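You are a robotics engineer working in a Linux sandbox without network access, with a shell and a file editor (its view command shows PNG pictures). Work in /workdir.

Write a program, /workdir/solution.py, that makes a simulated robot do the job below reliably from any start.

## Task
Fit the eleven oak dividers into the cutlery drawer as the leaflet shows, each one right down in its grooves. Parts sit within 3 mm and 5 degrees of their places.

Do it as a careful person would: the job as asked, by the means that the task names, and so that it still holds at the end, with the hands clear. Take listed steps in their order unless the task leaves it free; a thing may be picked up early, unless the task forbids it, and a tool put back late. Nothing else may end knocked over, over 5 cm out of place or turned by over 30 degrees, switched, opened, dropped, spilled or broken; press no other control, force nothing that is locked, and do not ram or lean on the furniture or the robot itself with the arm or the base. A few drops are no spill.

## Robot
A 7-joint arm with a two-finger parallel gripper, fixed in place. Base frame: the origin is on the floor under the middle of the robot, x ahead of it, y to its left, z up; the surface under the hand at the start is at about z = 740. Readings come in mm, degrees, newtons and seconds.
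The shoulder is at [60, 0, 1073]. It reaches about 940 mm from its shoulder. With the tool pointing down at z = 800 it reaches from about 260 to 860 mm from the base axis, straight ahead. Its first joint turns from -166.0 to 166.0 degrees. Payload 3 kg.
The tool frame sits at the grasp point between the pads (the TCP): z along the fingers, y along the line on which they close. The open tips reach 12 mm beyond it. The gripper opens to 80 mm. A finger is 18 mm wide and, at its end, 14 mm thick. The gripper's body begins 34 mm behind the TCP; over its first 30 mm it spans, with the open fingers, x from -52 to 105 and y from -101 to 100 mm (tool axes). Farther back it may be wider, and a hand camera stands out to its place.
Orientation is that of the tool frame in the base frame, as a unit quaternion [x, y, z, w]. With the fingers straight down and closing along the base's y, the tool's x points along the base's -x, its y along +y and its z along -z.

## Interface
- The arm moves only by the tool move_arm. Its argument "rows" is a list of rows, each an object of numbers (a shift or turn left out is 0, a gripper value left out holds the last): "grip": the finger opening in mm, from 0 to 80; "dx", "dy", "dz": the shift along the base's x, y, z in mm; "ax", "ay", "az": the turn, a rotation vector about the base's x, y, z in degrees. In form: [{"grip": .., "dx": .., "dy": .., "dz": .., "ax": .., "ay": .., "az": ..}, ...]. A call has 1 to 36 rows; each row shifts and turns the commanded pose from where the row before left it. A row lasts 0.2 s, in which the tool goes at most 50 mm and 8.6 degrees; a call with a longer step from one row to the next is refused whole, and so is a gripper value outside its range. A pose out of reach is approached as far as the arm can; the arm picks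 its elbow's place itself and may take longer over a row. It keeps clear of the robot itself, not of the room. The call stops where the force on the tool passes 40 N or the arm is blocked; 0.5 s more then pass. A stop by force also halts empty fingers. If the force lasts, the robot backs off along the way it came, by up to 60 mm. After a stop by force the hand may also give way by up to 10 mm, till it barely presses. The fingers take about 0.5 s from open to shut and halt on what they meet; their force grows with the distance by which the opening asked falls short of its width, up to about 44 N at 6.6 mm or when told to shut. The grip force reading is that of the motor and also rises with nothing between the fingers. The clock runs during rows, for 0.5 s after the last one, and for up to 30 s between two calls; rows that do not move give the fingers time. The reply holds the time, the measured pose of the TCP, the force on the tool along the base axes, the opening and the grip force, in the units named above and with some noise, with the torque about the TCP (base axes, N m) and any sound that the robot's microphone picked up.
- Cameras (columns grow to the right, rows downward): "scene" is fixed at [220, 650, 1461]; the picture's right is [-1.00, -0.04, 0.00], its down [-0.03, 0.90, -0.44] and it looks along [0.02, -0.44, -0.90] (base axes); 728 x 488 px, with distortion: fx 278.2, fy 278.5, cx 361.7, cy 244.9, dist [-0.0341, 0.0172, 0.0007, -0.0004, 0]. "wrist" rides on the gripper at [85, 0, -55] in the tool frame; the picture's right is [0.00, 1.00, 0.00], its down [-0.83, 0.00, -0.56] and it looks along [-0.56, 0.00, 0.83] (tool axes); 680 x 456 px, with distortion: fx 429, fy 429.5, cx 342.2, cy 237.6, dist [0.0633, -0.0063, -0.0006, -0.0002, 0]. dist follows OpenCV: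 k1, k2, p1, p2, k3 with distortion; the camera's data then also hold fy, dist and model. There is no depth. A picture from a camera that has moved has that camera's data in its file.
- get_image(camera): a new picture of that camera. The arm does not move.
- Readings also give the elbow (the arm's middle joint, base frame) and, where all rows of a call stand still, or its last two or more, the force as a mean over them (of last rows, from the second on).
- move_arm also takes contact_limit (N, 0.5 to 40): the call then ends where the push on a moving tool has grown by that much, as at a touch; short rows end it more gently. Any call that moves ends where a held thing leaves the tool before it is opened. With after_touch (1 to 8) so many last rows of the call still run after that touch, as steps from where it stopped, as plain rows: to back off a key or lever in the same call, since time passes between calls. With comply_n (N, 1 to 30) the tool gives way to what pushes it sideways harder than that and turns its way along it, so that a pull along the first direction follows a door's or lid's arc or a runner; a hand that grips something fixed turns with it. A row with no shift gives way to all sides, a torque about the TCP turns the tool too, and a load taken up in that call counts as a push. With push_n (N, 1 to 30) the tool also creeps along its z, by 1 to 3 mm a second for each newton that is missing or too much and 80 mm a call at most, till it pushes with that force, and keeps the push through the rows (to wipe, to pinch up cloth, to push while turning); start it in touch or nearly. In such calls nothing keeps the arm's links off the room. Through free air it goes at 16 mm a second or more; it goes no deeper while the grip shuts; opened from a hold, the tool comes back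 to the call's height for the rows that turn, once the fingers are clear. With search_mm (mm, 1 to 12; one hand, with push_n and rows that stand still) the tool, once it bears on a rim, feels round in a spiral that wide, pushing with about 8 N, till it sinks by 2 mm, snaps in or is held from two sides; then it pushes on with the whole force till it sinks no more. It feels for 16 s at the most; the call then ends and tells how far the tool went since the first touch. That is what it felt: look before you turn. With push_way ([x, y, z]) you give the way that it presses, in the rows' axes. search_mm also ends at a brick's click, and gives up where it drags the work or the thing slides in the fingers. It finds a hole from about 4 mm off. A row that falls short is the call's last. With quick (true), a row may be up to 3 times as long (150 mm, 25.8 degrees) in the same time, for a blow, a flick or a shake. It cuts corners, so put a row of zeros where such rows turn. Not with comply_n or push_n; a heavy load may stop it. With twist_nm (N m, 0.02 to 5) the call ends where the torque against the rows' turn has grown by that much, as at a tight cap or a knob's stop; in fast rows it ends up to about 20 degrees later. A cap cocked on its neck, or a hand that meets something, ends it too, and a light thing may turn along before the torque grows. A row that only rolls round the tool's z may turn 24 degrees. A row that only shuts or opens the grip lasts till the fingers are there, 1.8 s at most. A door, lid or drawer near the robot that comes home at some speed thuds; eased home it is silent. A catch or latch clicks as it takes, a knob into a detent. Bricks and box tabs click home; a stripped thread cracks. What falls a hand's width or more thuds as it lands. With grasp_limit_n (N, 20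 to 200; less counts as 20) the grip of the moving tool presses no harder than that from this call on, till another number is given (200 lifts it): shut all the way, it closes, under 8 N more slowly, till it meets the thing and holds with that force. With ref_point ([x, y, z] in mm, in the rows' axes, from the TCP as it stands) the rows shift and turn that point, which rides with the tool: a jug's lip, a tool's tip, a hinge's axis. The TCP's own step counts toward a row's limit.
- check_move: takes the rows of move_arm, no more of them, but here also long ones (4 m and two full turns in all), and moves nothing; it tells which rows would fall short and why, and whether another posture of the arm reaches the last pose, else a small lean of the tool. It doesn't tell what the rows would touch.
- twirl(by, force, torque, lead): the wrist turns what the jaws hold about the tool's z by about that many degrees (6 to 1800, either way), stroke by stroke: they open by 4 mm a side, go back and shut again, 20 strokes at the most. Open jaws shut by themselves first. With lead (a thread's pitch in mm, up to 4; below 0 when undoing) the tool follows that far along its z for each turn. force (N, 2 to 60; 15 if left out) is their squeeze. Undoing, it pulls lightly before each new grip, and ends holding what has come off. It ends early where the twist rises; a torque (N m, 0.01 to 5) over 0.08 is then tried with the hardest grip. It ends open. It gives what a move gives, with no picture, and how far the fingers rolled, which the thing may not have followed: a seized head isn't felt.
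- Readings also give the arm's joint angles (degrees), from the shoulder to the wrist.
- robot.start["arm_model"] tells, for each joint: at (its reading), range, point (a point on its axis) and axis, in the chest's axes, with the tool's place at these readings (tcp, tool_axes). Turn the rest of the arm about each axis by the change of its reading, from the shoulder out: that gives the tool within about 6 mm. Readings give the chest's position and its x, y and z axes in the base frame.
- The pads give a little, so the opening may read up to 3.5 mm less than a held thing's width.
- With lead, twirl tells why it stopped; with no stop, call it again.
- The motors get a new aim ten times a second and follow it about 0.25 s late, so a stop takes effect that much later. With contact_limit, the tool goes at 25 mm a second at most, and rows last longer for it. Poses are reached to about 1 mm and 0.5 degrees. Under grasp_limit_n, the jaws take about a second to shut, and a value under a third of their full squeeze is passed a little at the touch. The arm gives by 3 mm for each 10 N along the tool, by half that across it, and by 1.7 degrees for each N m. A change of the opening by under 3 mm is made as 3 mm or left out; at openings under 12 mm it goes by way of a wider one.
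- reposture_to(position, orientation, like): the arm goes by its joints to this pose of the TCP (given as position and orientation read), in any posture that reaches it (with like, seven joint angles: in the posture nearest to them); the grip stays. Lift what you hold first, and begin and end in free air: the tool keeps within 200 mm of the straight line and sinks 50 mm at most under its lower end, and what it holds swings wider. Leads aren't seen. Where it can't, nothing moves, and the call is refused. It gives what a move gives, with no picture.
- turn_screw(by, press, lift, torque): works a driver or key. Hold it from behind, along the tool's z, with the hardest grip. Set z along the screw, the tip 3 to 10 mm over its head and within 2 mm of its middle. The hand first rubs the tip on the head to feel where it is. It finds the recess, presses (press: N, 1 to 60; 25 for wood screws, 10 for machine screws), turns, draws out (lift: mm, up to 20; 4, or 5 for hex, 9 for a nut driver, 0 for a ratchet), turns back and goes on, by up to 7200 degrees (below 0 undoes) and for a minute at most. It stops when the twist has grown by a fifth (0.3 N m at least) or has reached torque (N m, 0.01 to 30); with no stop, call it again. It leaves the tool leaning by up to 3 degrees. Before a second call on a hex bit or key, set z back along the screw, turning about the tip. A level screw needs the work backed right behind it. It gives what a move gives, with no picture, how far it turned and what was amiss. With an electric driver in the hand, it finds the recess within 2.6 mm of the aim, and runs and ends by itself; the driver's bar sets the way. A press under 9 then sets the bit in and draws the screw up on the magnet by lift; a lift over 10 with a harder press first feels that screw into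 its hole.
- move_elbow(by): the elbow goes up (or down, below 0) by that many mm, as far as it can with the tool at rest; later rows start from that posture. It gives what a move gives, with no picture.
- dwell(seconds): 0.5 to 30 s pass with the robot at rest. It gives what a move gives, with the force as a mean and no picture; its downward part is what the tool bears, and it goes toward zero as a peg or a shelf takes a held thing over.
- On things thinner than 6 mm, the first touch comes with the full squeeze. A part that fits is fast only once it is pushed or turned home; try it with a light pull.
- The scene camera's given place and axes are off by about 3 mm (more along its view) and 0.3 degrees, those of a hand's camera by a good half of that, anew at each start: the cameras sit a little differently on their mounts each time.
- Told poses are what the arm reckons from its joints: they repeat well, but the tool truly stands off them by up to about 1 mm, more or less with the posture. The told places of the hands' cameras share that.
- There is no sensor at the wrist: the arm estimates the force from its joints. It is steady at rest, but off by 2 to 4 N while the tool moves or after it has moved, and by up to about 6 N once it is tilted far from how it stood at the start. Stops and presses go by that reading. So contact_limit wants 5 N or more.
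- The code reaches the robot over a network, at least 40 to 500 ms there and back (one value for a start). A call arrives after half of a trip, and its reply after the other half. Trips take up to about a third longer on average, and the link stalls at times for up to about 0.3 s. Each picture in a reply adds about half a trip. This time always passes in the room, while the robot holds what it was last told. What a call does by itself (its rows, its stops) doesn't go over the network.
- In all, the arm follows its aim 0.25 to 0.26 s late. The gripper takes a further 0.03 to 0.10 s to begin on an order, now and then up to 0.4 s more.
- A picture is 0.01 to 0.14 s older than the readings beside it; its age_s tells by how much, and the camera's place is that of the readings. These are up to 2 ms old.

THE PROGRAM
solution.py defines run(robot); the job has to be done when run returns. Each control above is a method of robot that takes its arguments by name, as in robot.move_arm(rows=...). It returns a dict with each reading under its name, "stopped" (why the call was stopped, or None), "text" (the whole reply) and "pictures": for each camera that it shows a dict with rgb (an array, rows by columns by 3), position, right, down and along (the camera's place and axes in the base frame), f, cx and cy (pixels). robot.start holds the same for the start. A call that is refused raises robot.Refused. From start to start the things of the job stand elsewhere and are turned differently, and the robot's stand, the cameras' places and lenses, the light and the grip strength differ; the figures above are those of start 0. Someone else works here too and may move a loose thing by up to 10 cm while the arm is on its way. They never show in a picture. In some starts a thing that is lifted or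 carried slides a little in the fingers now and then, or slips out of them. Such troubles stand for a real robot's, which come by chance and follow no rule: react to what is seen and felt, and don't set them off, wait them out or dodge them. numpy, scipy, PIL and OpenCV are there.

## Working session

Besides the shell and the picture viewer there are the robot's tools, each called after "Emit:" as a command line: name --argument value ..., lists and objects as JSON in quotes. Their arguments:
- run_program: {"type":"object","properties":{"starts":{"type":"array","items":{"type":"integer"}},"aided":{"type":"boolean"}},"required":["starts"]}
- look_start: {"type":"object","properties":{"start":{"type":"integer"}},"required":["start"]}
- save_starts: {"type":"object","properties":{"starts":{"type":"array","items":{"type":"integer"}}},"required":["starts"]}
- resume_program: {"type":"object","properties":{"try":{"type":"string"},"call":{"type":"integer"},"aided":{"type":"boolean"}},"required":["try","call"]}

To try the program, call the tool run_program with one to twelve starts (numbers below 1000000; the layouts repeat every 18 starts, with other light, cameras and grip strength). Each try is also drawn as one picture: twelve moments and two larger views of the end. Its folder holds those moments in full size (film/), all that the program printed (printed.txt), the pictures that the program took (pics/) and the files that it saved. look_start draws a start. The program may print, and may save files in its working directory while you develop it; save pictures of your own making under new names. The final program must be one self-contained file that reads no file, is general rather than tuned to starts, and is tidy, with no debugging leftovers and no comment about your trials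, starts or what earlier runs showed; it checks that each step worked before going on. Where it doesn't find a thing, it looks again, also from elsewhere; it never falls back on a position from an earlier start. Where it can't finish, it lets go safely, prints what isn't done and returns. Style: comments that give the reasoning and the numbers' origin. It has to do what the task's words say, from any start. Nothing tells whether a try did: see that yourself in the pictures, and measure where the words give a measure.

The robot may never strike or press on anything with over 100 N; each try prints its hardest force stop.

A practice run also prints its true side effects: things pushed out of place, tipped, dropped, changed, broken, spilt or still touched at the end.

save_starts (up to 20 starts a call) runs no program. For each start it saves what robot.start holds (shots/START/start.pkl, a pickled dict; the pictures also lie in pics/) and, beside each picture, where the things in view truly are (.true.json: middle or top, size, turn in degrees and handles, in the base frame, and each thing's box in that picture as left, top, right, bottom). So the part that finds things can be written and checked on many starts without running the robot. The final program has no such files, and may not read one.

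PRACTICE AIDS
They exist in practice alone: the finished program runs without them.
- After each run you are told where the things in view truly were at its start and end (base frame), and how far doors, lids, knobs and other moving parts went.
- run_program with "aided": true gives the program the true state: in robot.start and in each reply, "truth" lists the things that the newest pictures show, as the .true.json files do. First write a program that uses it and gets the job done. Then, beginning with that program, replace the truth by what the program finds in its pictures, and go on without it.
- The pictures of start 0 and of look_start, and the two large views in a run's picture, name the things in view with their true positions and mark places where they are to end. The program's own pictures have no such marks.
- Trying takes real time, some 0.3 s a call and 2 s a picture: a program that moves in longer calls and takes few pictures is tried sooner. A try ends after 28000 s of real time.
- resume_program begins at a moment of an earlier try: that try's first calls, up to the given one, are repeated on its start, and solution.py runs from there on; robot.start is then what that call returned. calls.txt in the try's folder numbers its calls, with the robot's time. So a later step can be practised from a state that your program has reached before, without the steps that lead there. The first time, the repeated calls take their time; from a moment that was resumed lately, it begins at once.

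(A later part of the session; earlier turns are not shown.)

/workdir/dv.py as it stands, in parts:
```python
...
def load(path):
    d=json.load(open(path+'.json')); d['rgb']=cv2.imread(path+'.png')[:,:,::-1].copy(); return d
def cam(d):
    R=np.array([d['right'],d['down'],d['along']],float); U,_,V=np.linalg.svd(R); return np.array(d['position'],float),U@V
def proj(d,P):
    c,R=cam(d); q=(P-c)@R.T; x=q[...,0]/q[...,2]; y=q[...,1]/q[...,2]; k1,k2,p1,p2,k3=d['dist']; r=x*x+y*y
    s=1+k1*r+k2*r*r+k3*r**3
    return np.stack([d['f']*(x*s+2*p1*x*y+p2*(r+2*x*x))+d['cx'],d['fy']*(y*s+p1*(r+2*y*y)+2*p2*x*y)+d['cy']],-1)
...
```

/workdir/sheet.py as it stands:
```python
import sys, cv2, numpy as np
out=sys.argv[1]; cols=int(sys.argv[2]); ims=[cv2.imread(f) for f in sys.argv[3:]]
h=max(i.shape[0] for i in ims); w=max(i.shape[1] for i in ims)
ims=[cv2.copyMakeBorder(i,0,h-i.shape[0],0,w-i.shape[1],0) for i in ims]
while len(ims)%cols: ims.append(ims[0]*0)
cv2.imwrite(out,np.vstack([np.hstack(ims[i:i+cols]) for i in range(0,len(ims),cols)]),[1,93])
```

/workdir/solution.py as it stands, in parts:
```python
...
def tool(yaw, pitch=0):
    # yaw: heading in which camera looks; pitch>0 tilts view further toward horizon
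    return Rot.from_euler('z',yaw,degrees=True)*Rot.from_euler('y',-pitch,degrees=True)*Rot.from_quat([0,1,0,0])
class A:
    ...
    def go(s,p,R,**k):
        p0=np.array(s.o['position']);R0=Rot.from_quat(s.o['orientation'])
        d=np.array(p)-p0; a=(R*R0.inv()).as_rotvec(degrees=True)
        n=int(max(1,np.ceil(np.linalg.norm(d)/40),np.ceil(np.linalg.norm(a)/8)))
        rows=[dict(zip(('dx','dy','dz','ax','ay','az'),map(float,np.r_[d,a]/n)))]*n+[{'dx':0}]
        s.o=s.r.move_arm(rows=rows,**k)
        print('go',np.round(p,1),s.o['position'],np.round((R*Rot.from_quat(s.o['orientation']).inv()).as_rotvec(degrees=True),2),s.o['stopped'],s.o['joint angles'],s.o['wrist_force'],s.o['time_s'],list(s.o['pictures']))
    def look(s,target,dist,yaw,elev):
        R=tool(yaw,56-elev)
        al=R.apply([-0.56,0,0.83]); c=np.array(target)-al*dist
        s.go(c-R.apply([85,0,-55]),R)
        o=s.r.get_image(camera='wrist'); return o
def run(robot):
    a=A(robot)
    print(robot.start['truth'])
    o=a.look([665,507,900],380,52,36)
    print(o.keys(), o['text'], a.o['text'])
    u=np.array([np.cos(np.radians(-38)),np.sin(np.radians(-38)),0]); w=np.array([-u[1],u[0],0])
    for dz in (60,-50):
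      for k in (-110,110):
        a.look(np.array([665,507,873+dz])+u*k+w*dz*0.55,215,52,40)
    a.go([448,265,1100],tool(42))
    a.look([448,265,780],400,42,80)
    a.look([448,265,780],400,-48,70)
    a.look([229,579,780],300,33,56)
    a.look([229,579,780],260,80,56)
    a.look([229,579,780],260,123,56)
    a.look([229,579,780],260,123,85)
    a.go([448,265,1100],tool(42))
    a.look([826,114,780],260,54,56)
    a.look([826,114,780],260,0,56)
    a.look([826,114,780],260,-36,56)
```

View /workdir/v/a.png

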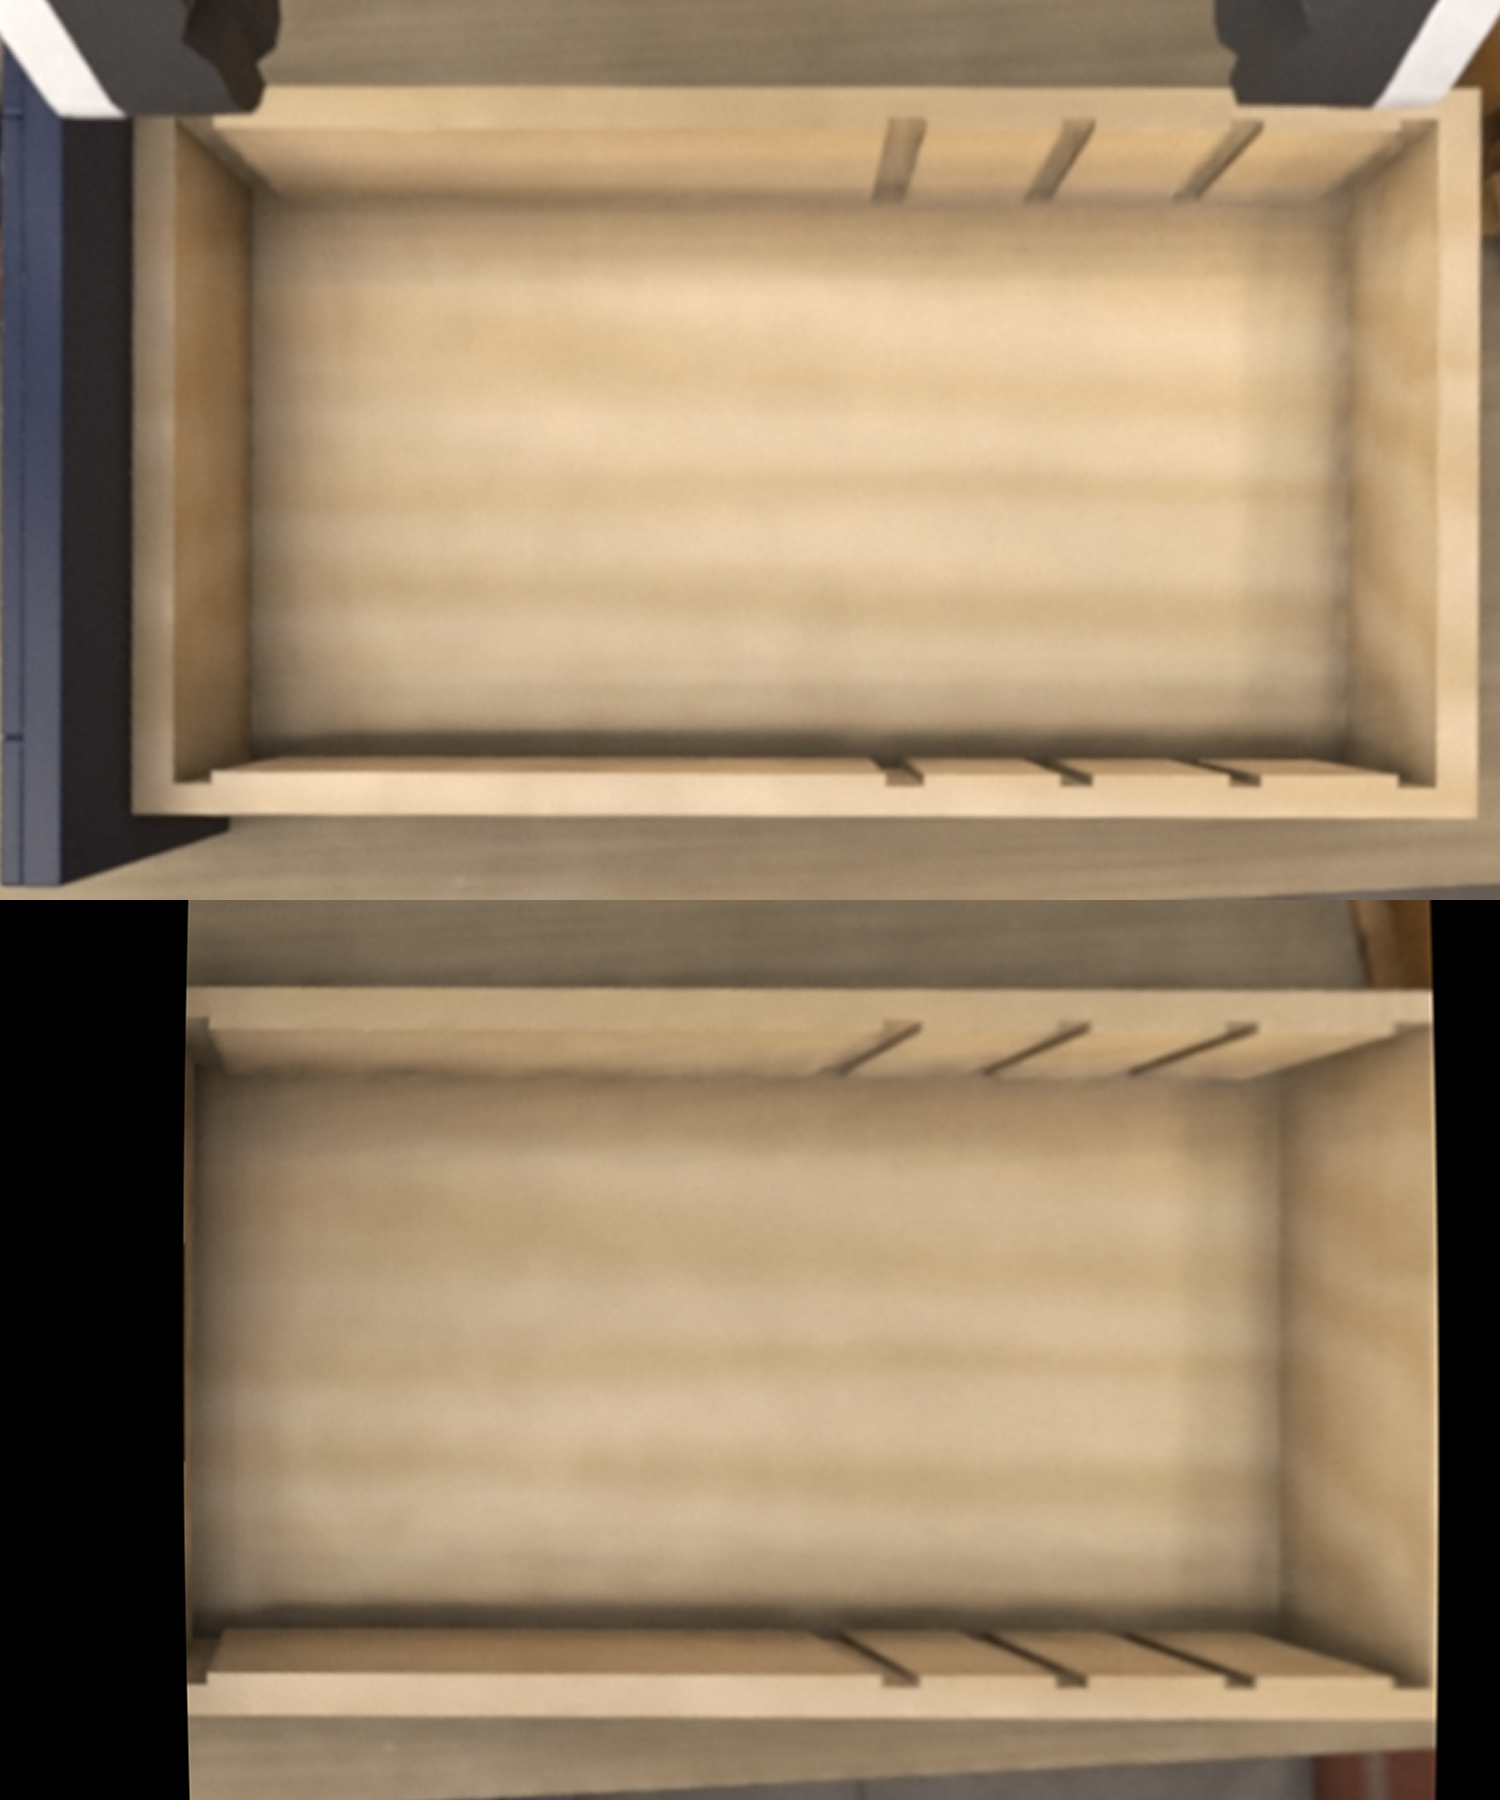

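```bash
cd /workdir; python3 - <<'E'
s=open('solution.py').read()
s=s[:s.index('def run')]
open('explore_head.py','w').write(s)
s+='''
def run(robot):
    a=A(robot)
    T={}
    for t in robot.start['truth']: T.setdefault(t['name'],[]).append(t)
    d=T['drawer carcass'][0]; yaw=d['yaw']
    u=np.array([np.cos(np.radians(yaw)),np.sin(np.radians(yaw)),0]); w=np.array([-u[1],u[0],0])
    c=np.array(d['centre'])+18*u; c[2]=810
    a.go(c+[0,0,250]-w*60,tool(yaw+90))
    a.look(c,380,yaw+90,80)
    a.look(c,330,yaw+45,56)
    a.look(c,330,yaw,56)
    for x in (-180,33,90,147,204):
        for y in (-107,107):
            a.look(c+u*x+w*y,170 if x>0 else 190,yaw+90,70)
    for y in (-107,0,107):
        for x in (190,120,50):
            a.look(c+u*x+w*y,170,yaw,70)
    a.go(c+[0,0,200]-w*60,tool(yaw+90))
    for y in (-107,0,107):
        for x in (150,60,-170):
            a.look(c+u*x+w*y,190,yaw+180,65)
    a.go(c+[0,0,200]-w*60,tool(yaw+90))
    for names in (('grooved divider',),('plain divider','two-slot divider')):
        g=[t for n in names for t in T[n]]; c=np.mean([t['centre'] for t in g],0); c[2]=796; yaw=g[0]['yaw']
        u=np.array([np.cos(np.radians(yaw)),np.sin(np.radians(yaw)),0]); w=np.array([-u[1],u[0],0])
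        s=1 if len(names)==1 else -1
        a.go(c+[0,0,200]-u*60,tool(yaw))
        a.look(c,260,yaw,56)
        a.look(c-u*70,160,yaw,70)
        a.look(c+u*70,160,yaw,70)
        a.look(c,230,yaw+s*45,60)
        a.look(c,220,yaw+s*90,75)
        a.look(c-s*w*70-[0,0,25],190,yaw+s*90,45)
        a.go(c+[0,0,200]-u*60,tool(yaw))
'''
open('solution.py','w').write(s)
E
```

```text
(no output)
```

Emit:
run_program --starts '[7]' --aided true

```text
start 7: the program ran to its end; ended at 128 s after 93 calls; force stops 0; side effects: none; picture: runs/004_start7/film.png
truly, at the start (base frame, mm): drawer carcass middle [400.0, 419.0, 792.0], turned -38.0 degrees; end liner middle [123.0, 733.0, 771.0], turned 31.0 degrees; end liner middle [174.0, 648.0, 771.0], turned 31.0 degrees; grooved divider middle [140.0, 705.0, 771.0], turned 31.0 degrees; three-slot divider middle [107.0, 762.0, 771.0], turned 31.0 degrees; three-slot divider middle [157.0, 677.0, 771.0], turned 31.0 degrees; two-slot divider middle [601.0, 157.0, 771.0], turned 66.0 degrees; two-slot divider middle [662.0, 131.0, 771.0], turned 66.0 degrees; two-slot divider middle [722.0, 104.0, 771.0], turned 66.0 degrees; plain divider middle [632.0, 144.0, 771.0], turned 66.0 degrees; plain divider middle [692.0, 117.0, 771.0], turned 66.0 degrees; plain divider middle [752.0, 91.0, 771.0], turned 66.0 degrees; slotted stand middle [140.0, 705.0, 749.0], turned -59.0 degrees
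truly, at the end (base frame, mm): drawer carcass middle [400.0, 419.0, 792.0], turned -38.0 degrees; end liner middle [123.0, 733.0, 771.0], turned 31.0 degrees; end liner middle [174.0, 648.0, 771.0], turned 31.0 degrees; grooved divider middle [140.0, 705.0, 771.0], turned 31.0 degrees; three-slot divider middle [107.0, 762.0, 771.0], turned 31.0 degrees; three-slot divider middle [157.0, 677.0, 771.0], turned 31.0 degrees; two-slot divider middle [601.0, 157.0, 771.0], turned 66.0 degrees; two-slot divider middle [662.0, 131.0, 771.0], turned 66.0 degrees; two-slot divider middle [722.0, 104.0, 771.0], turned 66.0 degrees; plain divider middle [632.0, 144.0, 771.0], turned 66.0 degrees; plain divider middle [692.0, 117.0, 771.0], turned 66.0 degrees; plain divider middle [752.0, 91.0, 771.0], turned 66.0 degrees; slotted stand middle [677.0, 124.0, 749.0], turned -24.0 degrees
8 914.8] [350.4, 593.7, 914.5] [ 0.08  0.07 -0.07] None [60.5, 30.7, 6.1, 98.6, -14.8, 53.9, -67.1] [0.3, 0.0, 0.6] 83.1 []
go [ 377.2  360.6 1010. ] [376.5, 360.4, 1011.1] [ 0.05 -0.1   0.05] None [51.9, -7.2, -3.2, 136.4, -0.5, 50.9, -2.8] [-1.3, 0.1, 0.0] 86.9 []
go [ 88.6 674.1 996. ] [87.8, 675.3, 995.6] [-0.03  0.11  0.04] None [77.5, 26.6, 12.0, 93.4, -6.3, 60.6, 60.4] [-0.3, 0.3, 0.7] 90.0 []
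go [ 88.1 673.8 956.8] [88.6, 673.0, 956.6] [-0.03  0.11  0.04] None [77.4, 28.7, 11.8, 96.1, -7.0, 55.8, 60.8] [-0.7, -0.2, 1.2] 91.2 []
go [ 92.3 676.3 872.6] [92.3, 675.5, 872.2] [ 0.01  0.05 -0.21] None [72.3, 41.2, 15.3, 88.4, 1.4, 59.8, 52.7] [-1.3, 0.9, 1.0] 93.1 []
go [212.3 748.4 872.6] [212.5, 749.1, 872.7] [ 0.01  0.05 -0.21] None [70.8, 66.1, 12.2, 42.4, -1.1, 81.9, 45.9] [0.0, 0.3, 0.6] 95.3 []
go [131.7 671.8 934.6] [131.8, 671.3, 934.4] [ 0.06 -0.16  0.22] None [67.8, 33.8, 19.2, 92.0, -11.3, 60.4, 14.6] [-0.4, 0.8, 0.8] 97.8 []
go [137.2 709.6 929.1] [136.7, 709.7, 929.3] [ 0.08 -0.27 -0.05] None [75.0, 52.4, 20.5, 59.6, -25.4, 87.7, -25.8] [0.3, -0.4, 0.5] 100.4 []
go [197.  610.2 867.7] [197.2, 610.0, 868.0] [0.01 0.16 0.27] None [47.5, 30.1, 29.0, 116.7, -12.4, 29.5, -38.1] [-2.4, 1.0, -0.4] 102.6 []
go [ 88.6 674.1 996. ] [88.0, 673.5, 996.4] [ 0.08  0.14 -0.1 ] None [75.9, 26.5, 13.9, 93.7, -7.3, 60.8, 61.0] [-0.1, 0.0, -0.4] 106.4 []
go [652.4  69.2 996. ] [653.4, 68.9, 996.5] [ 0.22 -0.13 -0.17] None [28.1, 13.8, -22.6, 113.1, 6.2, 54.4, -63.8] [-0.9, 0.2, 0.2] 111.5 []
go [652.2  68.6 956.8] [651.4, 69.0, 956.8] [-0.06  0.1   0.34] None [27.3, 16.7, -21.6, 115.7, 8.1, 48.9, -64.5] [0.7, -0.4, 0.5] 112.7 []
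go [654.2  73.2 872.6] [654.2, 73.3, 872.3] [ 0.23 -0.26 -0.21] None [32.5, 30.2, -24.4, 109.8, 0.4, 50.6, -56.2] [-0.7, -0.3, 0.2] 114.8 []
go [711.1 201.1 872.6] [710.8, 201.3, 872.9] [-0.15 -0.07 -0.05] None [34.1, 43.4, -18.7, 85.2, 3.0, 62.8, -48.5] [-0.2, 0.7, 0.7] 117.0 []
go [644.9 111.7 934.6] [644.8, 111.7, 934.6] [-0.04  0.03  0.13] None [37.9, 21.7, -28.6, 112.7, 12.0, 52.6, -17.9] [-0.5, -0.7, 0.0] 119.5 []
go [681.8 121.8 929.1] [682.1, 122.1, 929.6] [ 0.12  0.03 -0.26] None [31.4, 36.3, -28.9, 90.0, 26.3, 76.6, 18.2] [-0.7, -0.7, 0.4] 122.1 []
go [575.8 169.  867.7] [575.7, 169.0, 867.2] [-0.05  0.4   0.23] None [60.3, 21.0, -38.9, 134.5, 12.8, 21.6, 36.9] [-1.3, 1.0, 0.9] 124.3 []
go [652.4  69.2 996. ] [652.7, 68.8, 995.7] [ 0.44 -0.26 -0.17] None [31.1, 14.2, -25.7, 113.2, 6.9, 54.5, -64.2] [-0.3, 0.6, 0.9] 128.1 []
```

View /workdir/runs/003_start7/pics/000_scene.png

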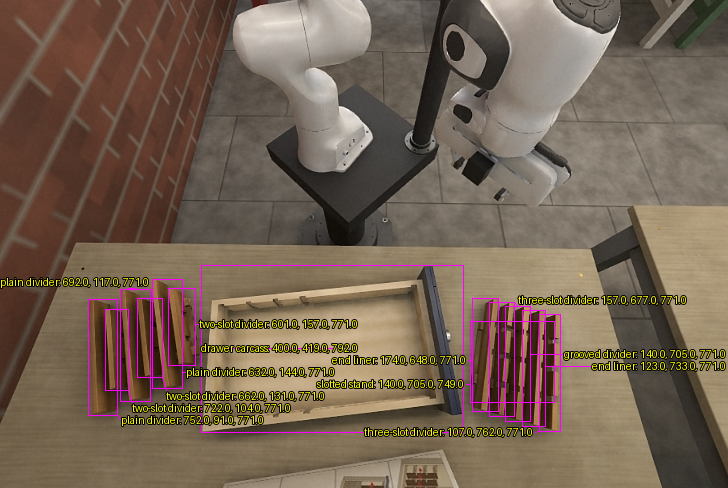

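```bash
cd /workdir; P=runs/004_start7/pics; F=($(ls $P/*wrist.png)); echo ${#F[@]}; echo ${F[@]##*/}; python3 sheet.py v/a.jpg 2 ${F[4]} ${F[8]} ${F[11]} ${F[14]} ${F[25]} ${F[33]}
```

```text
44
000_wrist.png 003_wrist.png 006_wrist.png 008_wrist.png 011_wrist.png 013_wrist.png 016_wrist.png 018_wrist.png 021_wrist.png 023_wrist.png 026_wrist.png 028_wrist.png 031_wrist.png 033_wrist.png 036_wrist.png 038_wrist.png 040_wrist.png 043_wrist.png 045_wrist.png 047_wrist.png 050_wrist.png 052_wrist.png 054_wrist.png 058_wrist.png 061_wrist.png 063_wrist.png 066_wrist.png 068_wrist.png 070_wrist.png 073_wrist.png 075_wrist.png 077_wrist.png 082_wrist.png 085_wrist.png 087_wrist.png 089_wrist.png 092_wrist.png 094_wrist.png 100_wrist.png 102_wrist.png 104_wrist.png 107_wrist.png 109_wrist.png 111_wrist.png
```

View /workdir/v/a.jpg

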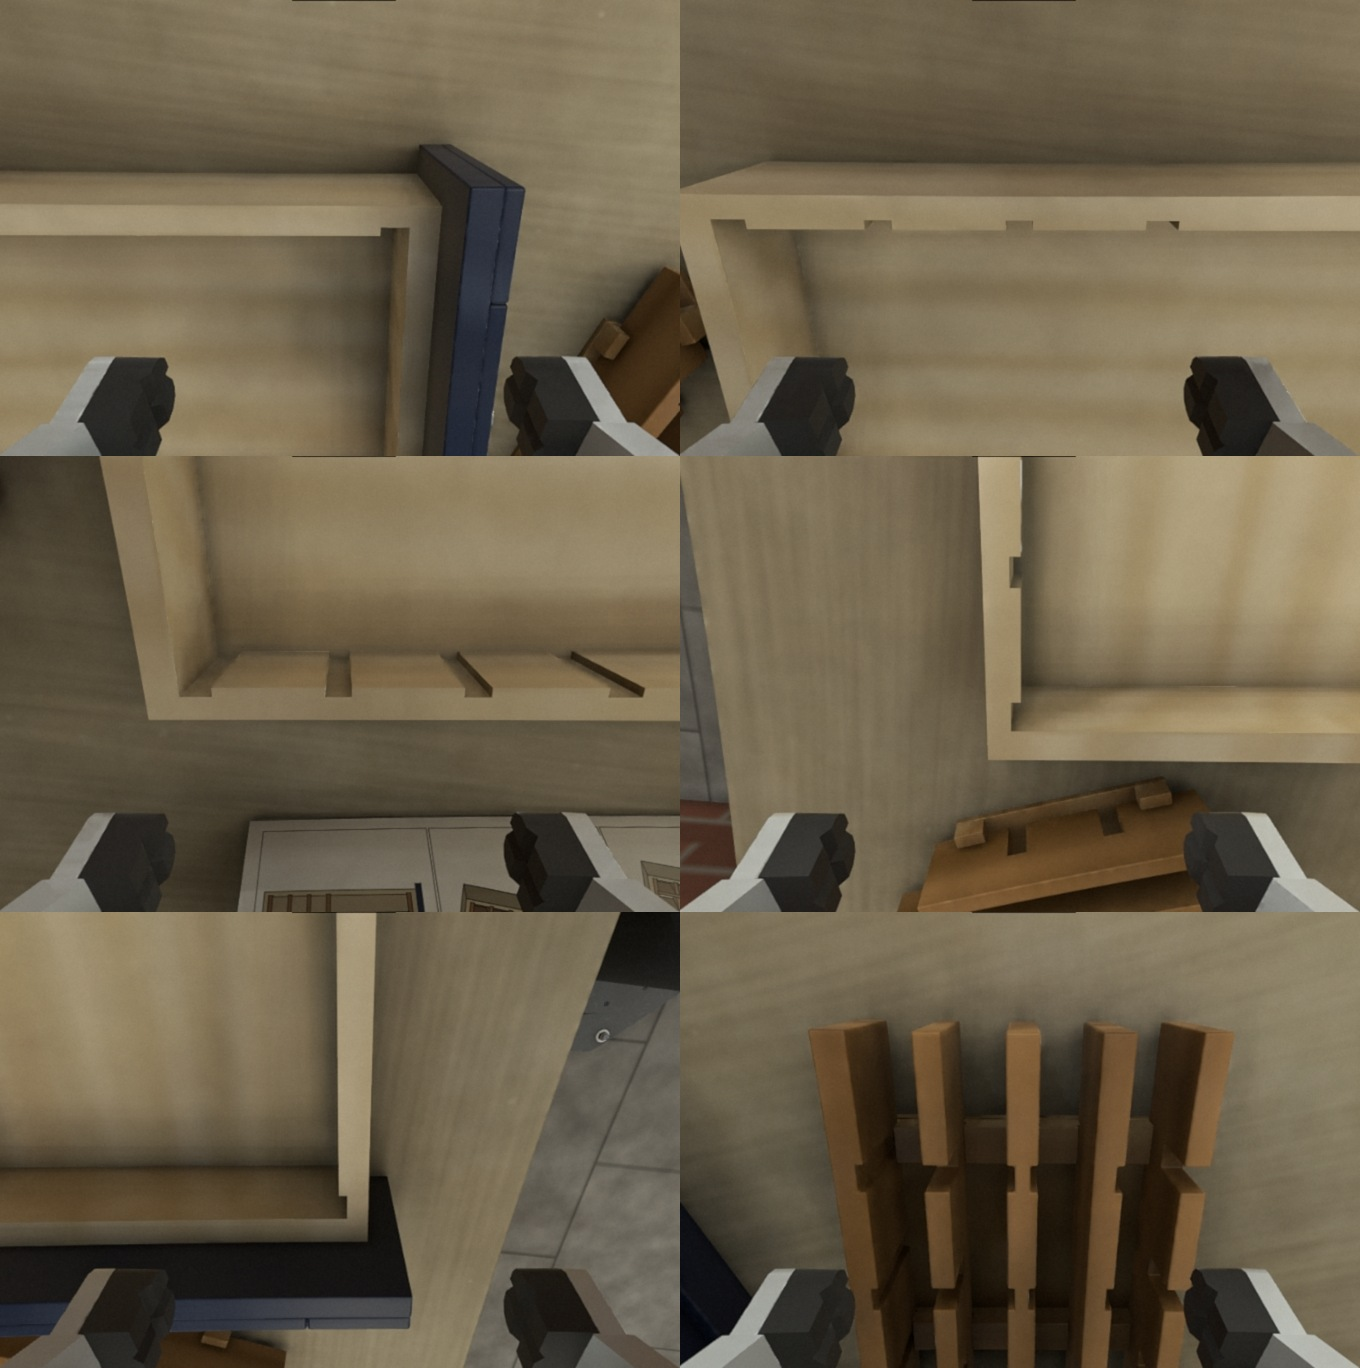

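```bash
cd /workdir; cat > /tmp/a.py <<'E'
import pickle, json, numpy as np, cv2
from scipy.spatial.transform import Rotation as Rot
np.set_printoptions(precision=3,suppress=True,linewidth=200)
for s in range(18):
    d=pickle.load(open(f'shots/{s}/start.pkl','rb')); w=d['pictures']['wrist']
    R=Rot.from_quat(d['orientation']).as_matrix(); A=np.array(d['arm_model']['tool_axes'])
    C=np.array([w['right'],w['down'],w['along']]).T
    print(s,R.T@(w['position']-d['position']),Rot.from_matrix(R.T@C).as_euler('xyz',degrees=True),Rot.from_matrix(A@C).as_euler('xyz',degrees=True),w['f'],w['fy'],w['cx'],w['cy'],w['dist'][:2], d['arm_model']['point'][0])
E
python3 /tmp/a.py; grep -c None runs/004_start7/printed.txt; head -30 runs/004_start7/printed.txt | cut -c1-150
```

```text
0 [ 85.2   0.2 -54.1] [-34.172   0.022  89.94 ] [-34.212   0.027  89.98 ] 429.0 429.5 342.2 237.6 [ 0.063 -0.006] [60.0, 0.0, 0.0]
1 [ 87.3   0.1 -53.4] [-34.192   0.059  89.925] [-34.227   0.07   89.959] 429.0 429.5 342.2 237.6 [ 0.063 -0.006] [60.0, 0.0, 0.0]
2 [ 84.492  -0.131 -54.069] [-34.206   0.024  90.007] [-34.252   0.001  90.013] 429.0 429.5 342.2 237.6 [ 0.063 -0.006] [60.0, 0.0, 0.0]
3 [ 84.593  -0.27  -54.169] [-34.217  -0.025  90.042] [-34.252  -0.031  89.968] 429.0 429.5 342.2 237.6 [ 0.063 -0.006] [60.0, 0.0, 0.0]
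4 [ 85.2    -0.038 -54.3  ] [-34.208   0.093  90.005] [-34.254   0.053  89.942] 429.0 429.5 342.2 237.6 [ 0.063 -0.006] [60.0, 0.0, 0.0]
5 [ 85.2  -0.4 -54.1] [-34.2     0.088  90.051] [-34.246   0.076  90.039] 429.0 429.5 342.2 237.6 [ 0.063 -0.006] [60.0, 0.0, 0.0]
6 [ 84.4    -0.107 -53.4  ] [-34.11    0.075  90.012] [-34.138   0.035  90.058] 429.0 429.5 342.2 237.6 [ 0.063 -0.006] [60.0, 0.0, 0.0]
7 [ 84.7     0.062 -53.9  ] [-34.256   0.073  89.993] [-34.267   0.027  89.918] 429.0 429.5 342.2 237.6 [ 0.063 -0.006] [60.0, 0.0, 0.0]
8 [ 85.492   0.271 -54.071] [-34.101  -0.068  89.975] [-34.147  -0.045  89.981] 429.0 429.5 342.2 237.6 [ 0.063 -0.006] [60.0, 0.0, 0.0]
9 [ 85.7   0.1 -53.5] [-34.237   0.042  89.973] [-34.265   0.025  89.984] 429.0 429.5 342.2 237.6 [ 0.063 -0.006] [60.0, 0.0, 0.0]
10 [ 84.999   0.47  -53.9  ] [-34.226   0.052  90.036] [-34.208   0.063  89.996] 429.0 429.5 342.2 237.6 [ 0.063 -0.006] [60.0, 0.0, 0.0]
11 [ 84.592   0.161 -54.07 ] [-34.168   0.037  90.097] [-34.191  -0.015  90.039] 429.0 429.5 342.2 237.6 [ 0.063 -0.006] [60.0, 0.0, 0.0]
12 [ 85.301  -0.329 -53.4  ] [-34.249   0.033  90.139] [-34.249   0.05   90.082] 429.0 429.5 342.2 237.6 [ 0.063 -0.006] [60.0, 0.0, 0.0]
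13 [ 84.492  -0.4   -54.069] [-34.189   0.023  90.005] [-34.252   0.023  90.011] 429.0 429.5 342.2 237.6 [ 0.063 -0.006] [60.0, 0.0, 0.0]
14 [ 84.594  -0.538 -53.668] [-34.251   0.018  90.075] [-34.245  -0.022  90.049] 429.0 429.5 342.2 237.6 [ 0.063 -0.006] [60.0, 0.0, 0.0]
15 [ 85.3   0.4 -53.5] [-34.291   0.026  90.024] [-34.262   0.032  90.041] 429.0 429.5 342.2 237.6 [ 0.063 -0.006] [60.0, 0.0, 0.0]
16 [ 85.4    -0.308 -53.899] [-34.241  -0.074  90.099] [-34.213  -0.103  90.064] 429.0 429.5 342.2 237.6 [ 0.063 -0.006] [60.0, 0.0, 0.0]
17 [ 85.408  -0.329 -53.729] [-34.327  -0.001  90.04 ] [-34.264  -0.041  89.994] 429.0 429.5 342.2 237.6 [ 0.063 -0.006] [60.0, 0.0, 0.0]
50
go [ 377.2  360.6 1060. ] [377.6, 359.8, 1060.3] [-0.   -0.26  0.2 ] None [46.7, -10.7, 1.7, 132.3, 0.6, 58.6, -3.7] [-0.3, -0.2, 1.0] 2.6 []
go [ 407.5  399.4 1099.9] [408.4, 399.6, 1099.4] [-0.03  0.21 -0.17] None [46.9, 11.3, 2.8, 97.1, -1.7, 95.5, -2.2] [-1.0, -0.4, 1.2] 4.2 []
go [ 315.1  395.8 1028.9] [314.5, 396.6, 1029.3] [-0.23 -0.01 -0.11] None [49.3, -10.3, 7.8, 136.8, 1.9, 53.3, 48.7] [-1.1, 0.4, 1.8] 7.0 []
go [ 335.5  469.4 1028.9] [335.5, 468.8, 1028.3] [ 0.43 -0.15  0.28] None [47.8, 2.2, 11.9, 122.4, -0.6, 55.9, 98.3] [-1.5, -0.1, -0.2] 9.5 []
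go [209.  437.6 914.8] [209.4, 436.7, 914.1] [ 0.17 -0.23 -0.09] None [49.8, 6.5, 20.0, 134.2, 2.7, 53.3, 15.9] [-0.4, -0.7, 0.9] 13.2 []
go [340.7 606.3 914.8] [341.1, 607.6, 915.0] [ 0.02  0.08 -0.11] None [55.5, 39.4, 11.7, 82.7, -4.4, 72.3, 15.2] [-1.6, -1.3, 0.3] 15.8 []
go [381.  311.9 896. ] [381.0, 311.4, 896.2] [-0.18 -0.02 -0.08] None [37.6, 6.4, 7.0, 137.2, -3.2, 50.3, -5.0] [-1.5, 0.7, 0.2] 18.7 []
go [512.8 480.5 896. ] [512.8, 480.3, 895.4] [ 0.07 -0.03 -0.1 ] None [42.8, 38.9, 5.3, 85.9, -4.7, 69.5, -2.5] [-0.8, -0.4, 0.2] 21.3 []
go [426.  276.8 896. ] [425.8, 277.1, 896.8] [-0.18 -0.02 -0.08] None [34.5, 7.8, 3.6, 135.1, -4.9, 50.8, -10.4] [-0.4, -1.0, 0.6] 23.8 []
go [557.7 445.4 896. ] [556.9, 445.8, 895.9] [ 0.18 -0.22  0.01] None [39.8, 40.2, 3.5, 83.3, -4.8, 70.7, -7.1] [-0.9, -0.8, 1.3] 26.4 []
go [470.9 241.7 896. ] [472.4, 241.8, 896.0] [ 0.03 -0.17  0.02] None [30.9, 10.4, 0.9, 131.5, -6.3, 51.6, -15.7] [-0.5, 1.4, 1.6] 28.9 []
go [602.6 410.3 896. ] [601.8, 410.7, 895.6] [-0.17 -0.02  0.02] None [35.4, 42.3, 3.5, 79.9, -5.8, 71.5, -11.2] [-2.2, -0.1, 1.1] 31.5 []
go [515.8 206.6 896. ] [516.0, 205.9, 896.9] [ 0.19  0.28 -0.04] None [28.2, 13.1, -2.1, 127.6, -7.5, 52.0, -20.6] [-0.4, 1.2, 0.0] 34.0 []
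go [647.5 375.3 896. ] [648.1, 376.1, 896.1] [ 0.04 -0.17  0.12] None [32.7, 46.1, 1.4, 73.0, -5.5, 74.4, -16.0] [-2.4, 0.5, 1.1] 36.6 []
go [506.6 199.9 896. ] [506.8, 199.1, 895.9] [ 0.21 -0.05  0.2 ] None [29.4, 9.8, -8.2, 133.6, 18.6, 45.6, 45.3] [-0.8, 1.1, 0.3] 40.4 []
go [451.5 243.  896. ] [450.4, 242.8, 896.8] [-0.06  0.3  -0.01] None [33.4, 4.8, -4.5, 140.8, 20.1, 41.5, 51.0] [0.4, 0.5, 0.9] 42.1 []
go [396.3 286.1 896. ] [396.7, 286.0, 895.1] [-0.07 -0.3  -0.38] None [37.5, 2.1, -0.2, 145.0, 22.1, 39.0, 57.0] [-0.5, 0.1, 0.3] 43.9 []
go [572.5 284.2 896. ] [572.7, 284.6, 896.1] [ 0.01  0.15 -0.02] None [33.2, 22.9, -7.5, 113.8, 19.9, 51.3, 50.7] [-0.9, 0.7, 2.1] 46.2 []
go [517.4 327.3 896. ] [517.4, 326.8, 895.8] [0.03 0.13 0.23] None [37.6, 18.8, -5.1, 120.5, 20.4, 47.1, 56.1] [-1.3, -1.2, 1.0] 48.0 []
go [462.2 370.4 896. ] [461.8, 371.1, 896.4] [-0.02  0.03  0.12] None [42.0, 16.0, -2.1, 125.0, 20.9, 43.8, 62.3] [-0.7, 0.3, 0.7] 49.8 []
go [638.4 368.5 896. ] [639.0, 368.0, 895.7] [ 0.12 -0.26  0.08] None [33.2, 38.5, -4.6, 88.0, 18.3, 60.6, 57.5] [-1.3, 0.0, 0.1] 52.3 []
go [583.2 411.6 896. ] [582.9, 412.0, 897.0] [-0.3   0.25  0.16] None [37.9, 33.8, -3.1, 96.1, 18.6, 55.3, 62.0] [-2.0, -0.3, 0.5] 54.2 []
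go [528.1 454.7 896. ] [527.8, 454.4, 895.8] [ 0.08 -0.23 -0.39] None [42.5, 31.4, -1.4, 100.5, 18.4, 52.6, 67.2] [-0.5, -0.1, 1.0] 56.1 []
go [ 377.2  360.6 1010. ] [378.2, 360.8, 1009.7] [-0.1  -0.05  0.3 ] None [41.8, -7.0, 6.7, 136.3, 1.1, 50.5, -4.0] [-1.2, 0.7, 0.4] 59.8 []
go [470.5 228.1 914.8] [470.6, 227.5, 914.6] [-0.12  0.13 -0.31] None [33.9, 0.8, -3.8, 144.9, -15.8, 31.7, -98.9] [-2.1, 2.1, 0.3] 63.2 []
go [399.6 283.5 914.8] [399.6, 283.3, 915.1] [-0.02  0.1  -0.19] None [39.0, -2.8, 2.3, 148.8, -16.1, 33.2, -87.4] [0.6, -0.4, 0.5] 65.2 []
go [218.3 425.1 914.8] [217.4, 425.4, 914.1] [ 0.2  -0.21  0.31] None [52.7, 0.8, 18.9, 143.2, -13.5, 40.2, -59.5] [-1.1, -0.1, 1.4] 67.7 []
go [536.4 312.4 914.8] [537.1, 311.7, 915.3] [-0.15 -0.21  0.18] None [36.2, 15.1, -1.6, 124.5, -12.8, 38.5, -97.2] [0.0, 0.7, 1.2] 70.8 []
go [465.5 367.9 914.8] [465.0, 368.5, 914.9] [ 0.16  0.28 -0.08] None [42.1, 12.4, 1.8, 128.1, -15.2, 39.2, -86.4] [0.3, 0.4, 2.3] 72.7 []
go [284.2 509.5 914.8] [284.5, 508.5, 914.4] [-0.07 -0.    0.03] None [59.0, 15.1, 9.2, 123.4, -15.6, 45.2, -62.7] [-0.7, 0.4, 1.1] 75.2 []
```

```bash
cd /workdir; cat > ba.py <<'E'
import glob, sys
from dv import *
from scipy.spatial.transform import Rotation as Rot
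from scipy.ndimage import gaussian_filter1d
np.set_printoptions(precision=2,suppress=True,linewidth=200)
def loop(pts,z): return [((*pts[i],z),(*pts[(i+1)%len(pts)],z)) for i in range(len(pts))]
def drawer(p):
    L,W,t,h,d=p['L']/2,p['W']/2,p['t'],p['h'],p['d']; te=p['te']
    G=[(-L,-L+p['w0']),(p['x1']-p['w1']/2,p['x1']+p['w1']/2),(p['x2']-p['w2']/2,p['x2']+p['w2']/2),(p['x3']-p['w3']/2,p['x3']+p['w3']/2),(L-p['w4'],L)]
    side=[]
    for a,b in G: side+=[(a,W),(a,W+d),(b,W+d),(b,W)]
    side=side[1:-1]
    E=loop(side+[(x,-y) for x,y in side[::-1]],h)+loop([(-L-te,-W-t),(L+te,-W-t),(L+te,W+t),(-L-te,W+t)],h)
    for x,y in side:
        if y==W: E+=[((x,y,p['fl']+25),(x,y,h)),((x,-y,p['fl']+25),(x,-y,h))]
    E+=loop([(-L-te,-p['fw']/2),(-L-te,p['fw']/2),(-L-te-p['ft'],p['fw']/2),(-L-te-p['ft'],-p['fw']/2)],p['fh'])
    E+=[((-L,-W,p['fl']),(-L,W,p['fl'])),((L,-W,p['fl']),(L,W,p['fl']))]
    B=[((-L-te,-W-t,0),(-L,W+t,h)),((L,-W-t,0),(L+te,W+t,h)),((-L,W+d,0),(L,W+t,h)),((-L,-W-t,0),(L,-W-d,h)),((-L-te-p['ft'],-p['fw']/2,0),(-L-te,p['fw']/2,p['fh']))]
    for (a,b),(c,e) in zip(G,G[1:]): B+=[((b,W,0),(c,W+d,h)),((b,-W-d,0),(c,-W,h))]
    return np.array(E,float),np.array(B,float)
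def board(L,T,H,y0,z0,gp=0,gm=0,slots=False,gw=10.6,gs=55):
    xs=[(-gs-gw/2,-gs+gw/2),(-gw/2,gw/2),(gs-gw/2,gs+gw/2)]; E=[];B=[]
    def side(s,g):
        o=[(-L/2,y0+s*T/2)]
        if g:
            for a,b in xs: o+=[(a,y0+s*T/2),(a,y0+s*(T/2-g)),(b,y0+s*(T/2-g)),(b,y0+s*T/2)]
        return o+[(L/2,y0+s*T/2)]
    cuts=[-L/2]+[v for x in xs for v in x]+[L/2]
    if slots:
        for a,b in zip(cuts[::2],cuts[1::2]): E+=loop([(a,y0-T/2),(b,y0-T/2),(b,y0+T/2),(a,y0+T/2)],z0+H)
        B.append(((-L/2,y0-T/2,z0),(L/2,y0+T/2,z0+H/2)))
    else:
        E+=loop(side(1,gp)+side(-1,gm)[::-1],z0+H); B.append(((-L/2,y0-T/2+gm,z0),(L/2,y0+T/2-gp,z0+H)))
    for a,b in zip(cuts[::2],cuts[1::2]): B.append(((a,y0-T/2,z0),(b,y0+T/2,z0+H)))
    return E,B
def rackA(p):
    E=[];B=[]
    for i,k in enumerate('LSGLS'):
        y=(i-2)*p['pitch']
        e,b=board(p['LA'],p['T10'] if k=='S' else p['T12'],p['HA'],y,6,p['gd'] if k in 'LG' else 0,p['gd'] if k=='G' else 0,k=='S',p['sw'] if k=='S' else p['gw'],p['gs']); E+=e;B+=b
    return np.array(E,float),np.array(B,float)
def rackB(p):
    E=[];B=[]
    for i,k in enumerate('PTPTPT'):
        e,b=board(p['L'+k],p['T10'],p['HA'],(i-2.5)*p['pitch'],6); E+=e;B+=b
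    return np.array(E,float),np.array(B,float)
def hidden(c,P,B):
    D=c-P; lo=(B[None,:,0]+.05-P[:,None])/D[:,None]; hi=(B[None,:,1]-.05-P[:,None])/D[:,None]
    a=np.minimum(lo,hi).max(2); b=np.maximum(lo,hi).min(2); return ((a<b)&(b>0)&(a<1)).any(1)
def world(p,k,P):
    return Rot.from_euler('z',p[k+'a'],degrees=True).apply(P)+[p[k+'x'],p[k+'y'],740]
def view(p,d,i):
    c,R=cam(d); e=dict(d)
    t=np.array([p['m%d'%j]+p.get('v%d_%d'%(i,j),0) for j in range(6)])
    R2=Rot.from_rotvec(t[3:],degrees=True).as_matrix().T@R
    e.update(position=c+t[:3]@R,right=R2[0],down=R2[1],along=R2[2],f=d['f']*(1+p['df']/100),fy=d['fy']*(1+p['df']/100+p['dfy']/100),cx=d['cx']+p['dcx'],cy=d['cy']+p['dcy'],dist=np.array(d['dist'])+[p['dk']/100,0,0,0,0]); return e
M={'D':drawer,'A':rackA,'B':rackB}
def measure(p,d,i,rng):
    v=view(p,d,i); out=[]
    img=d.setdefault('lin',(d['rgb'].astype(np.float32)/255)**GAM*255)
    for k in M:
        E,B=M[k](p); idx=[];ts=[]
        for j,(a,b) in enumerate(E):
            l=np.linalg.norm(b-a); n=max(1,int((l-3)/3)); t=(np.linspace(2,l-2,n) if n>1 else np.array([l/2]))/l; idx+=[j]*n; ts+=list(t)
        idx=np.array(idx);ts=np.array(ts)[:,None]; P=E[idx,0]*(1-ts)+E[idx,1]*ts; T=E[idx,1]-E[idx,0]; T/=np.linalg.norm(T,axis=1)[:,None]
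        cl=Rot.from_euler('z',-p[k+'a'],degrees=True).apply(v['position']-[p[k+'x'],p[k+'y'],740])
        Wd=world(p,k,P); q=(Wd-v['position'])@cam(v)[1].T
        uv=proj(v,Wd); tt=proj(v,world(p,k,P+T*.1))-uv; tt/=np.linalg.norm(tt,axis=1)[:,None]; n=tt[:,::-1]*[1,-1]
        ok=~hidden(cl,P,B)&(q[:,2]>30)&(q[:,2]<400)&(np.hypot(q[:,0],q[:,1])<q[:,2])&(uv>8).all(1)&(uv<[672,448]).all(1)&~((uv[:,1]>345)&(abs(uv[:,0]-340)>150))
        if k!='D': ok&=np.linalg.norm(v['position'][:2]-[p[k+'x'],p[k+'y']])<260
        if ok.sum()<10: continue
        uv,n,tt,idx,ts=uv[ok],n[ok],tt[ok],idx[ok],ts[ok]
        s=np.arange(-rng-2,rng+2.01,.25); pr=0
        for o in(-1,0,1):
            g=(uv[:,None]+n[:,None]*s[None,:,None]+o*tt[:,None]).astype(np.float32); pr=pr+cv2.remap(img,g[...,0],g[...,1],cv2.INTER_CUBIC)/3
        g=np.linalg.norm(gaussian_filter1d(pr,2.5,axis=1,order=1),axis=2)*4; g[:,:7]=0;g[:,-7:]=0
        m=g.argmax(1); r=np.arange(len(m)); a,b,c=g[r,m-1],g[r,m],g[r,m+1]; off=s[m]+.125*(a-c)/(a-2*b+c-1e-9)
        ok=(b>3)&(a>0)&(c>0)
        out.append((k,i,idx[ok],ts[ok],(uv+n*off[:,None])[ok],n[ok],np.minimum(b[ok]/10,1)))
    return out
def resid(p,obs,V,only=None):
    Es={k:M[k](p)[0] for k in M}; R=[]
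    for k,i,idx,ts,uv,n,w in obs:
        if only is not None and i!=only: R.append(None); continue
        E=Es[k]; R.append(((proj(view(p,V[i],i),world(p,k,E[idx,0]*(1-ts)+E[idx,1]*ts))-uv)*n).sum(1) if len(idx) else np.zeros(0))
    return R
def solve(p,V,free,rngs,prior={}):
    for rng in rngs:
        obs=[o for i,d in enumerate(V) for o in measure(p,d,i,rng)]; w0=np.concatenate([o[-1] for o in obs])
        R0=resid(p,obs,V); r=np.concatenate(R0); J=np.zeros((len(r),len(free)),np.float32)
        for j,k in enumerate(free):
            q=dict(p);q[k]+=.01; R1=resid(q,obs,V,int(k[1:].split('_')[0]) if k[0]=='v' else None)
            J[:,j]=(np.concatenate([a if b is None else b for a,b in zip(R0,R1)])-r)/.01
        x=np.zeros(len(free)); pw=np.array([prior.get(k,1e-4) for k in free]); p0=np.array([p[k] if k in prior else 0 for k in free])
        for it in range(6):
            e=r+J@x; w=(w0/(1+(e/(rng*.2))**2)).astype(np.float32); x=-np.linalg.solve(((J.T*w)@J).astype(float)+np.diag(pw),(J.T*w)@r+pw*p0)
        for k,dx in zip(free,x): p[k]+=dx
        print(rng,len(r),np.median(abs(r)).round(3),np.median(abs(e)).round(3))
    return obs
GAM=float(sys.argv[1]) if len(sys.argv)>1 else 1
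if __name__=='__main__':
    V=[load(f[:-4]) for f in sorted(glob.glob('runs/004_start7/pics/*wrist.png'))[1:]]
    p=dict(L=420,W=215,t=14,te=14,h=70,d=3.5,w0=12.6,w1=12.6,w2=10.6,w3=10.6,w4=12.6,x1=33.3,x2=90.3,x3=146.7,fl=8,fw=276,ft=18,fh=105,
      pitch=33,LA=221,T10=10,T12=12,HA=50,gd=3.5,sw=10.6,gw=10.6,gs=55,LP=230,LT=163)
    geo=list(p)
    p.update(Dx=400+18*.788,Dy=419-18*.616,Da=-38,Ax=140,Ay=705,Aa=31,Bx=677,By=124,Ba=66,df=0,dfy=0,dcx=0,dcy=0,dk=0,**{'m%d'%j:0 for j in range(6)})
    base=[k+c for k in 'DAB' for c in 'xya']+['m%d'%j for j in range(6)]
    solve(p,V,base,[12,10,8,6,4,3]); print({k:round(float(p[k]),2) for k in base})
    intr=['df','dfy','dcx','dcy','dk']
    solve(p,V,base+geo+intr,[3,3,2]); print({k:round(float(p[k]),2) for k in base+geo+intr})
    vs=['v%d_%d'%(i,j) for i in range(len(V)) for j in range(6)]; p.update({k:0 for k in vs})
    obs=solve(p,V,base+geo+intr+vs,[2,2,1.5],{k:(1/.3**2 if int(k[-1])<3 else 1/.05**2) for k in vs}); print({k:round(float(p[k]),2) for k in base+geo+intr})
    print(np.array([p[k] for k in vs]).reshape(-1,6).std(0))
    import pickle; pickle.dump(p,open('/tmp/p.pkl','wb'))
E
time python3 ba.py 1; python3 ba.py 2.2 | tail -3
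```

```text
12 17006 3.409 1.086
10 17433 1.005 1.026
8 17328 1.004 1.006
6 17147 0.975 0.972
4 17194 0.947 0.932
3 16824 0.893 0.852
{'Dx': 414.61, 'Dy': 407.92, 'Da': -38.26, 'Ax': 140.0, 'Ay': 704.8, 'Aa': 30.59, 'Bx': 676.76, 'By': 124.85, 'Ba': 66.19, 'm0': 1.05, 'm1': 2.06, 'm2': -2.43, 'm3': 0.07, 'm4': -0.06, 'm5': 0.25}
3 16765 0.847 0.294
3 16947 0.3 0.289
2 16827 0.285 0.278
{'Dx': 414.98, 'Dy': 407.66, 'Da': -38.21, 'Ax': 140.06, 'Ay': 704.62, 'Aa': 30.69, 'Bx': 676.65, 'By': 124.7, 'Ba': 66.2, 'm0': 0.9, 'm1': 0.09, 'm2': 0.31, 'm3': -0.16, 'm4': -0.07, 'm5': 0.17, 'L': 419.45, 'W': 214.06, 't': 14.03, 'te': 13.6, 'h': 66.25, 'd': 4.0, 'w0': 12.9, 'w1': 12.79, 'w2': 10.82, 'w3': 10.68, 'w4': 12.86, 'x1': 33.34, 'x2': 90.34, 'x3': 146.25, 'fl': 10.53, 'fw': 275.41, 'ft': 18.43, 'fh': 103.49, 'pitch': 32.97, 'LA': 220.68, 'T10': 9.68, 'T12': 11.62, 'HA': 48.2, 'gd': 2.95, 'sw': 11.16, 'gw': 11.0, 'gs': 55.97, 'LP': 229.32, 'LT': 162.49, 'df': 0.19, 'dfy': -0.15, 'dcx': -0.07, 'dcy': -0.17, 'dk': 0.04}
2 16825 0.278 0.152
2 16834 0.152 0.152
1.5 16790 0.151 0.149
{'Dx': 414.92, 'Dy': 407.74, 'Da': -38.22, 'Ax': 139.96, 'Ay': 704.62, 'Aa': 30.64, 'Bx': 676.74, 'By': 124.65, 'Ba': 66.25, 'm0': 0.81, 'm1': 0.47, 'm2': 0.02, 'm3': -0.13, 'm4': -0.07, 'm5': 0.18, 'L': 419.57, 'W': 213.92, 't': 13.99, 'te': 13.59, 'h': 67.05, 'd': 3.97, 'w0': 12.89, 'w1': 12.81, 'w2': 10.83, 'w3': 10.79, 'w4': 12.84, 'x1': 33.4, 'x2': 90.39, 'x3': 146.35, 'fl': 11.01, 'fw': 275.25, 'ft': 18.08, 'fh': 104.39, 'pitch': 32.96, 'LA': 220.84, 'T10': 9.68, 'T12': 11.62, 'HA': 48.69, 'gd': 2.96, 'sw': 11.16, 'gw': 11.0, 'gs': 55.97, 'LP': 229.47, 'LT': 162.64, 'df': 0.11, 'dfy': -0.08, 'dcx': -0.32, 'dcy': -0.23, 'dk': -0.1}
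[0.1  0.12 0.1  0.02 0.01 0.02]
1.5 16180 0.132 0.13
{'Dx': 414.91, 'Dy': 407.72, 'Da': -38.22, 'Ax': 139.97, 'Ay': 704.6, 'Aa': 30.64, 'Bx': 676.75, 'By': 124.65, 'Ba': 66.24, 'm0': 0.82, 'm1': 0.66, 'm2': -0.03, 'm3': -0.14, 'm4': -0.09, 'm5': 0.18, 'L': 419.6, 'W': 213.98, 't': 13.9, 'te': 13.47, 'h': 67.27, 'd': 3.99, 'w0': 12.96, 'w1': 12.95, 'w2': 10.95, 'w3': 10.91, 'w4': 12.93, 'x1': 33.42, 'x2': 90.41, 'x3': 146.36, 'fl': 11.32, 'fw': 275.21, 'ft': 17.99, 'fh': 105.03, 'pitch': 32.97, 'LA': 220.68, 'T10': 9.41, 'T12': 11.29, 'HA': 48.86, 'gd': 2.96, 'sw': 11.38, 'gw': 11.28, 'gs': 55.97, 'LP': 229.29, 'LT': 162.52, 'df': 0.02, 'dfy': -0.07, 'dcx': -0.45, 'dcy': 0.05, 'dk': -0.08}
[0.1  0.12 0.09 0.01 0.01 0.01]
real	0m13.260s
user	0m14.022s
sys	0m0.718s
```

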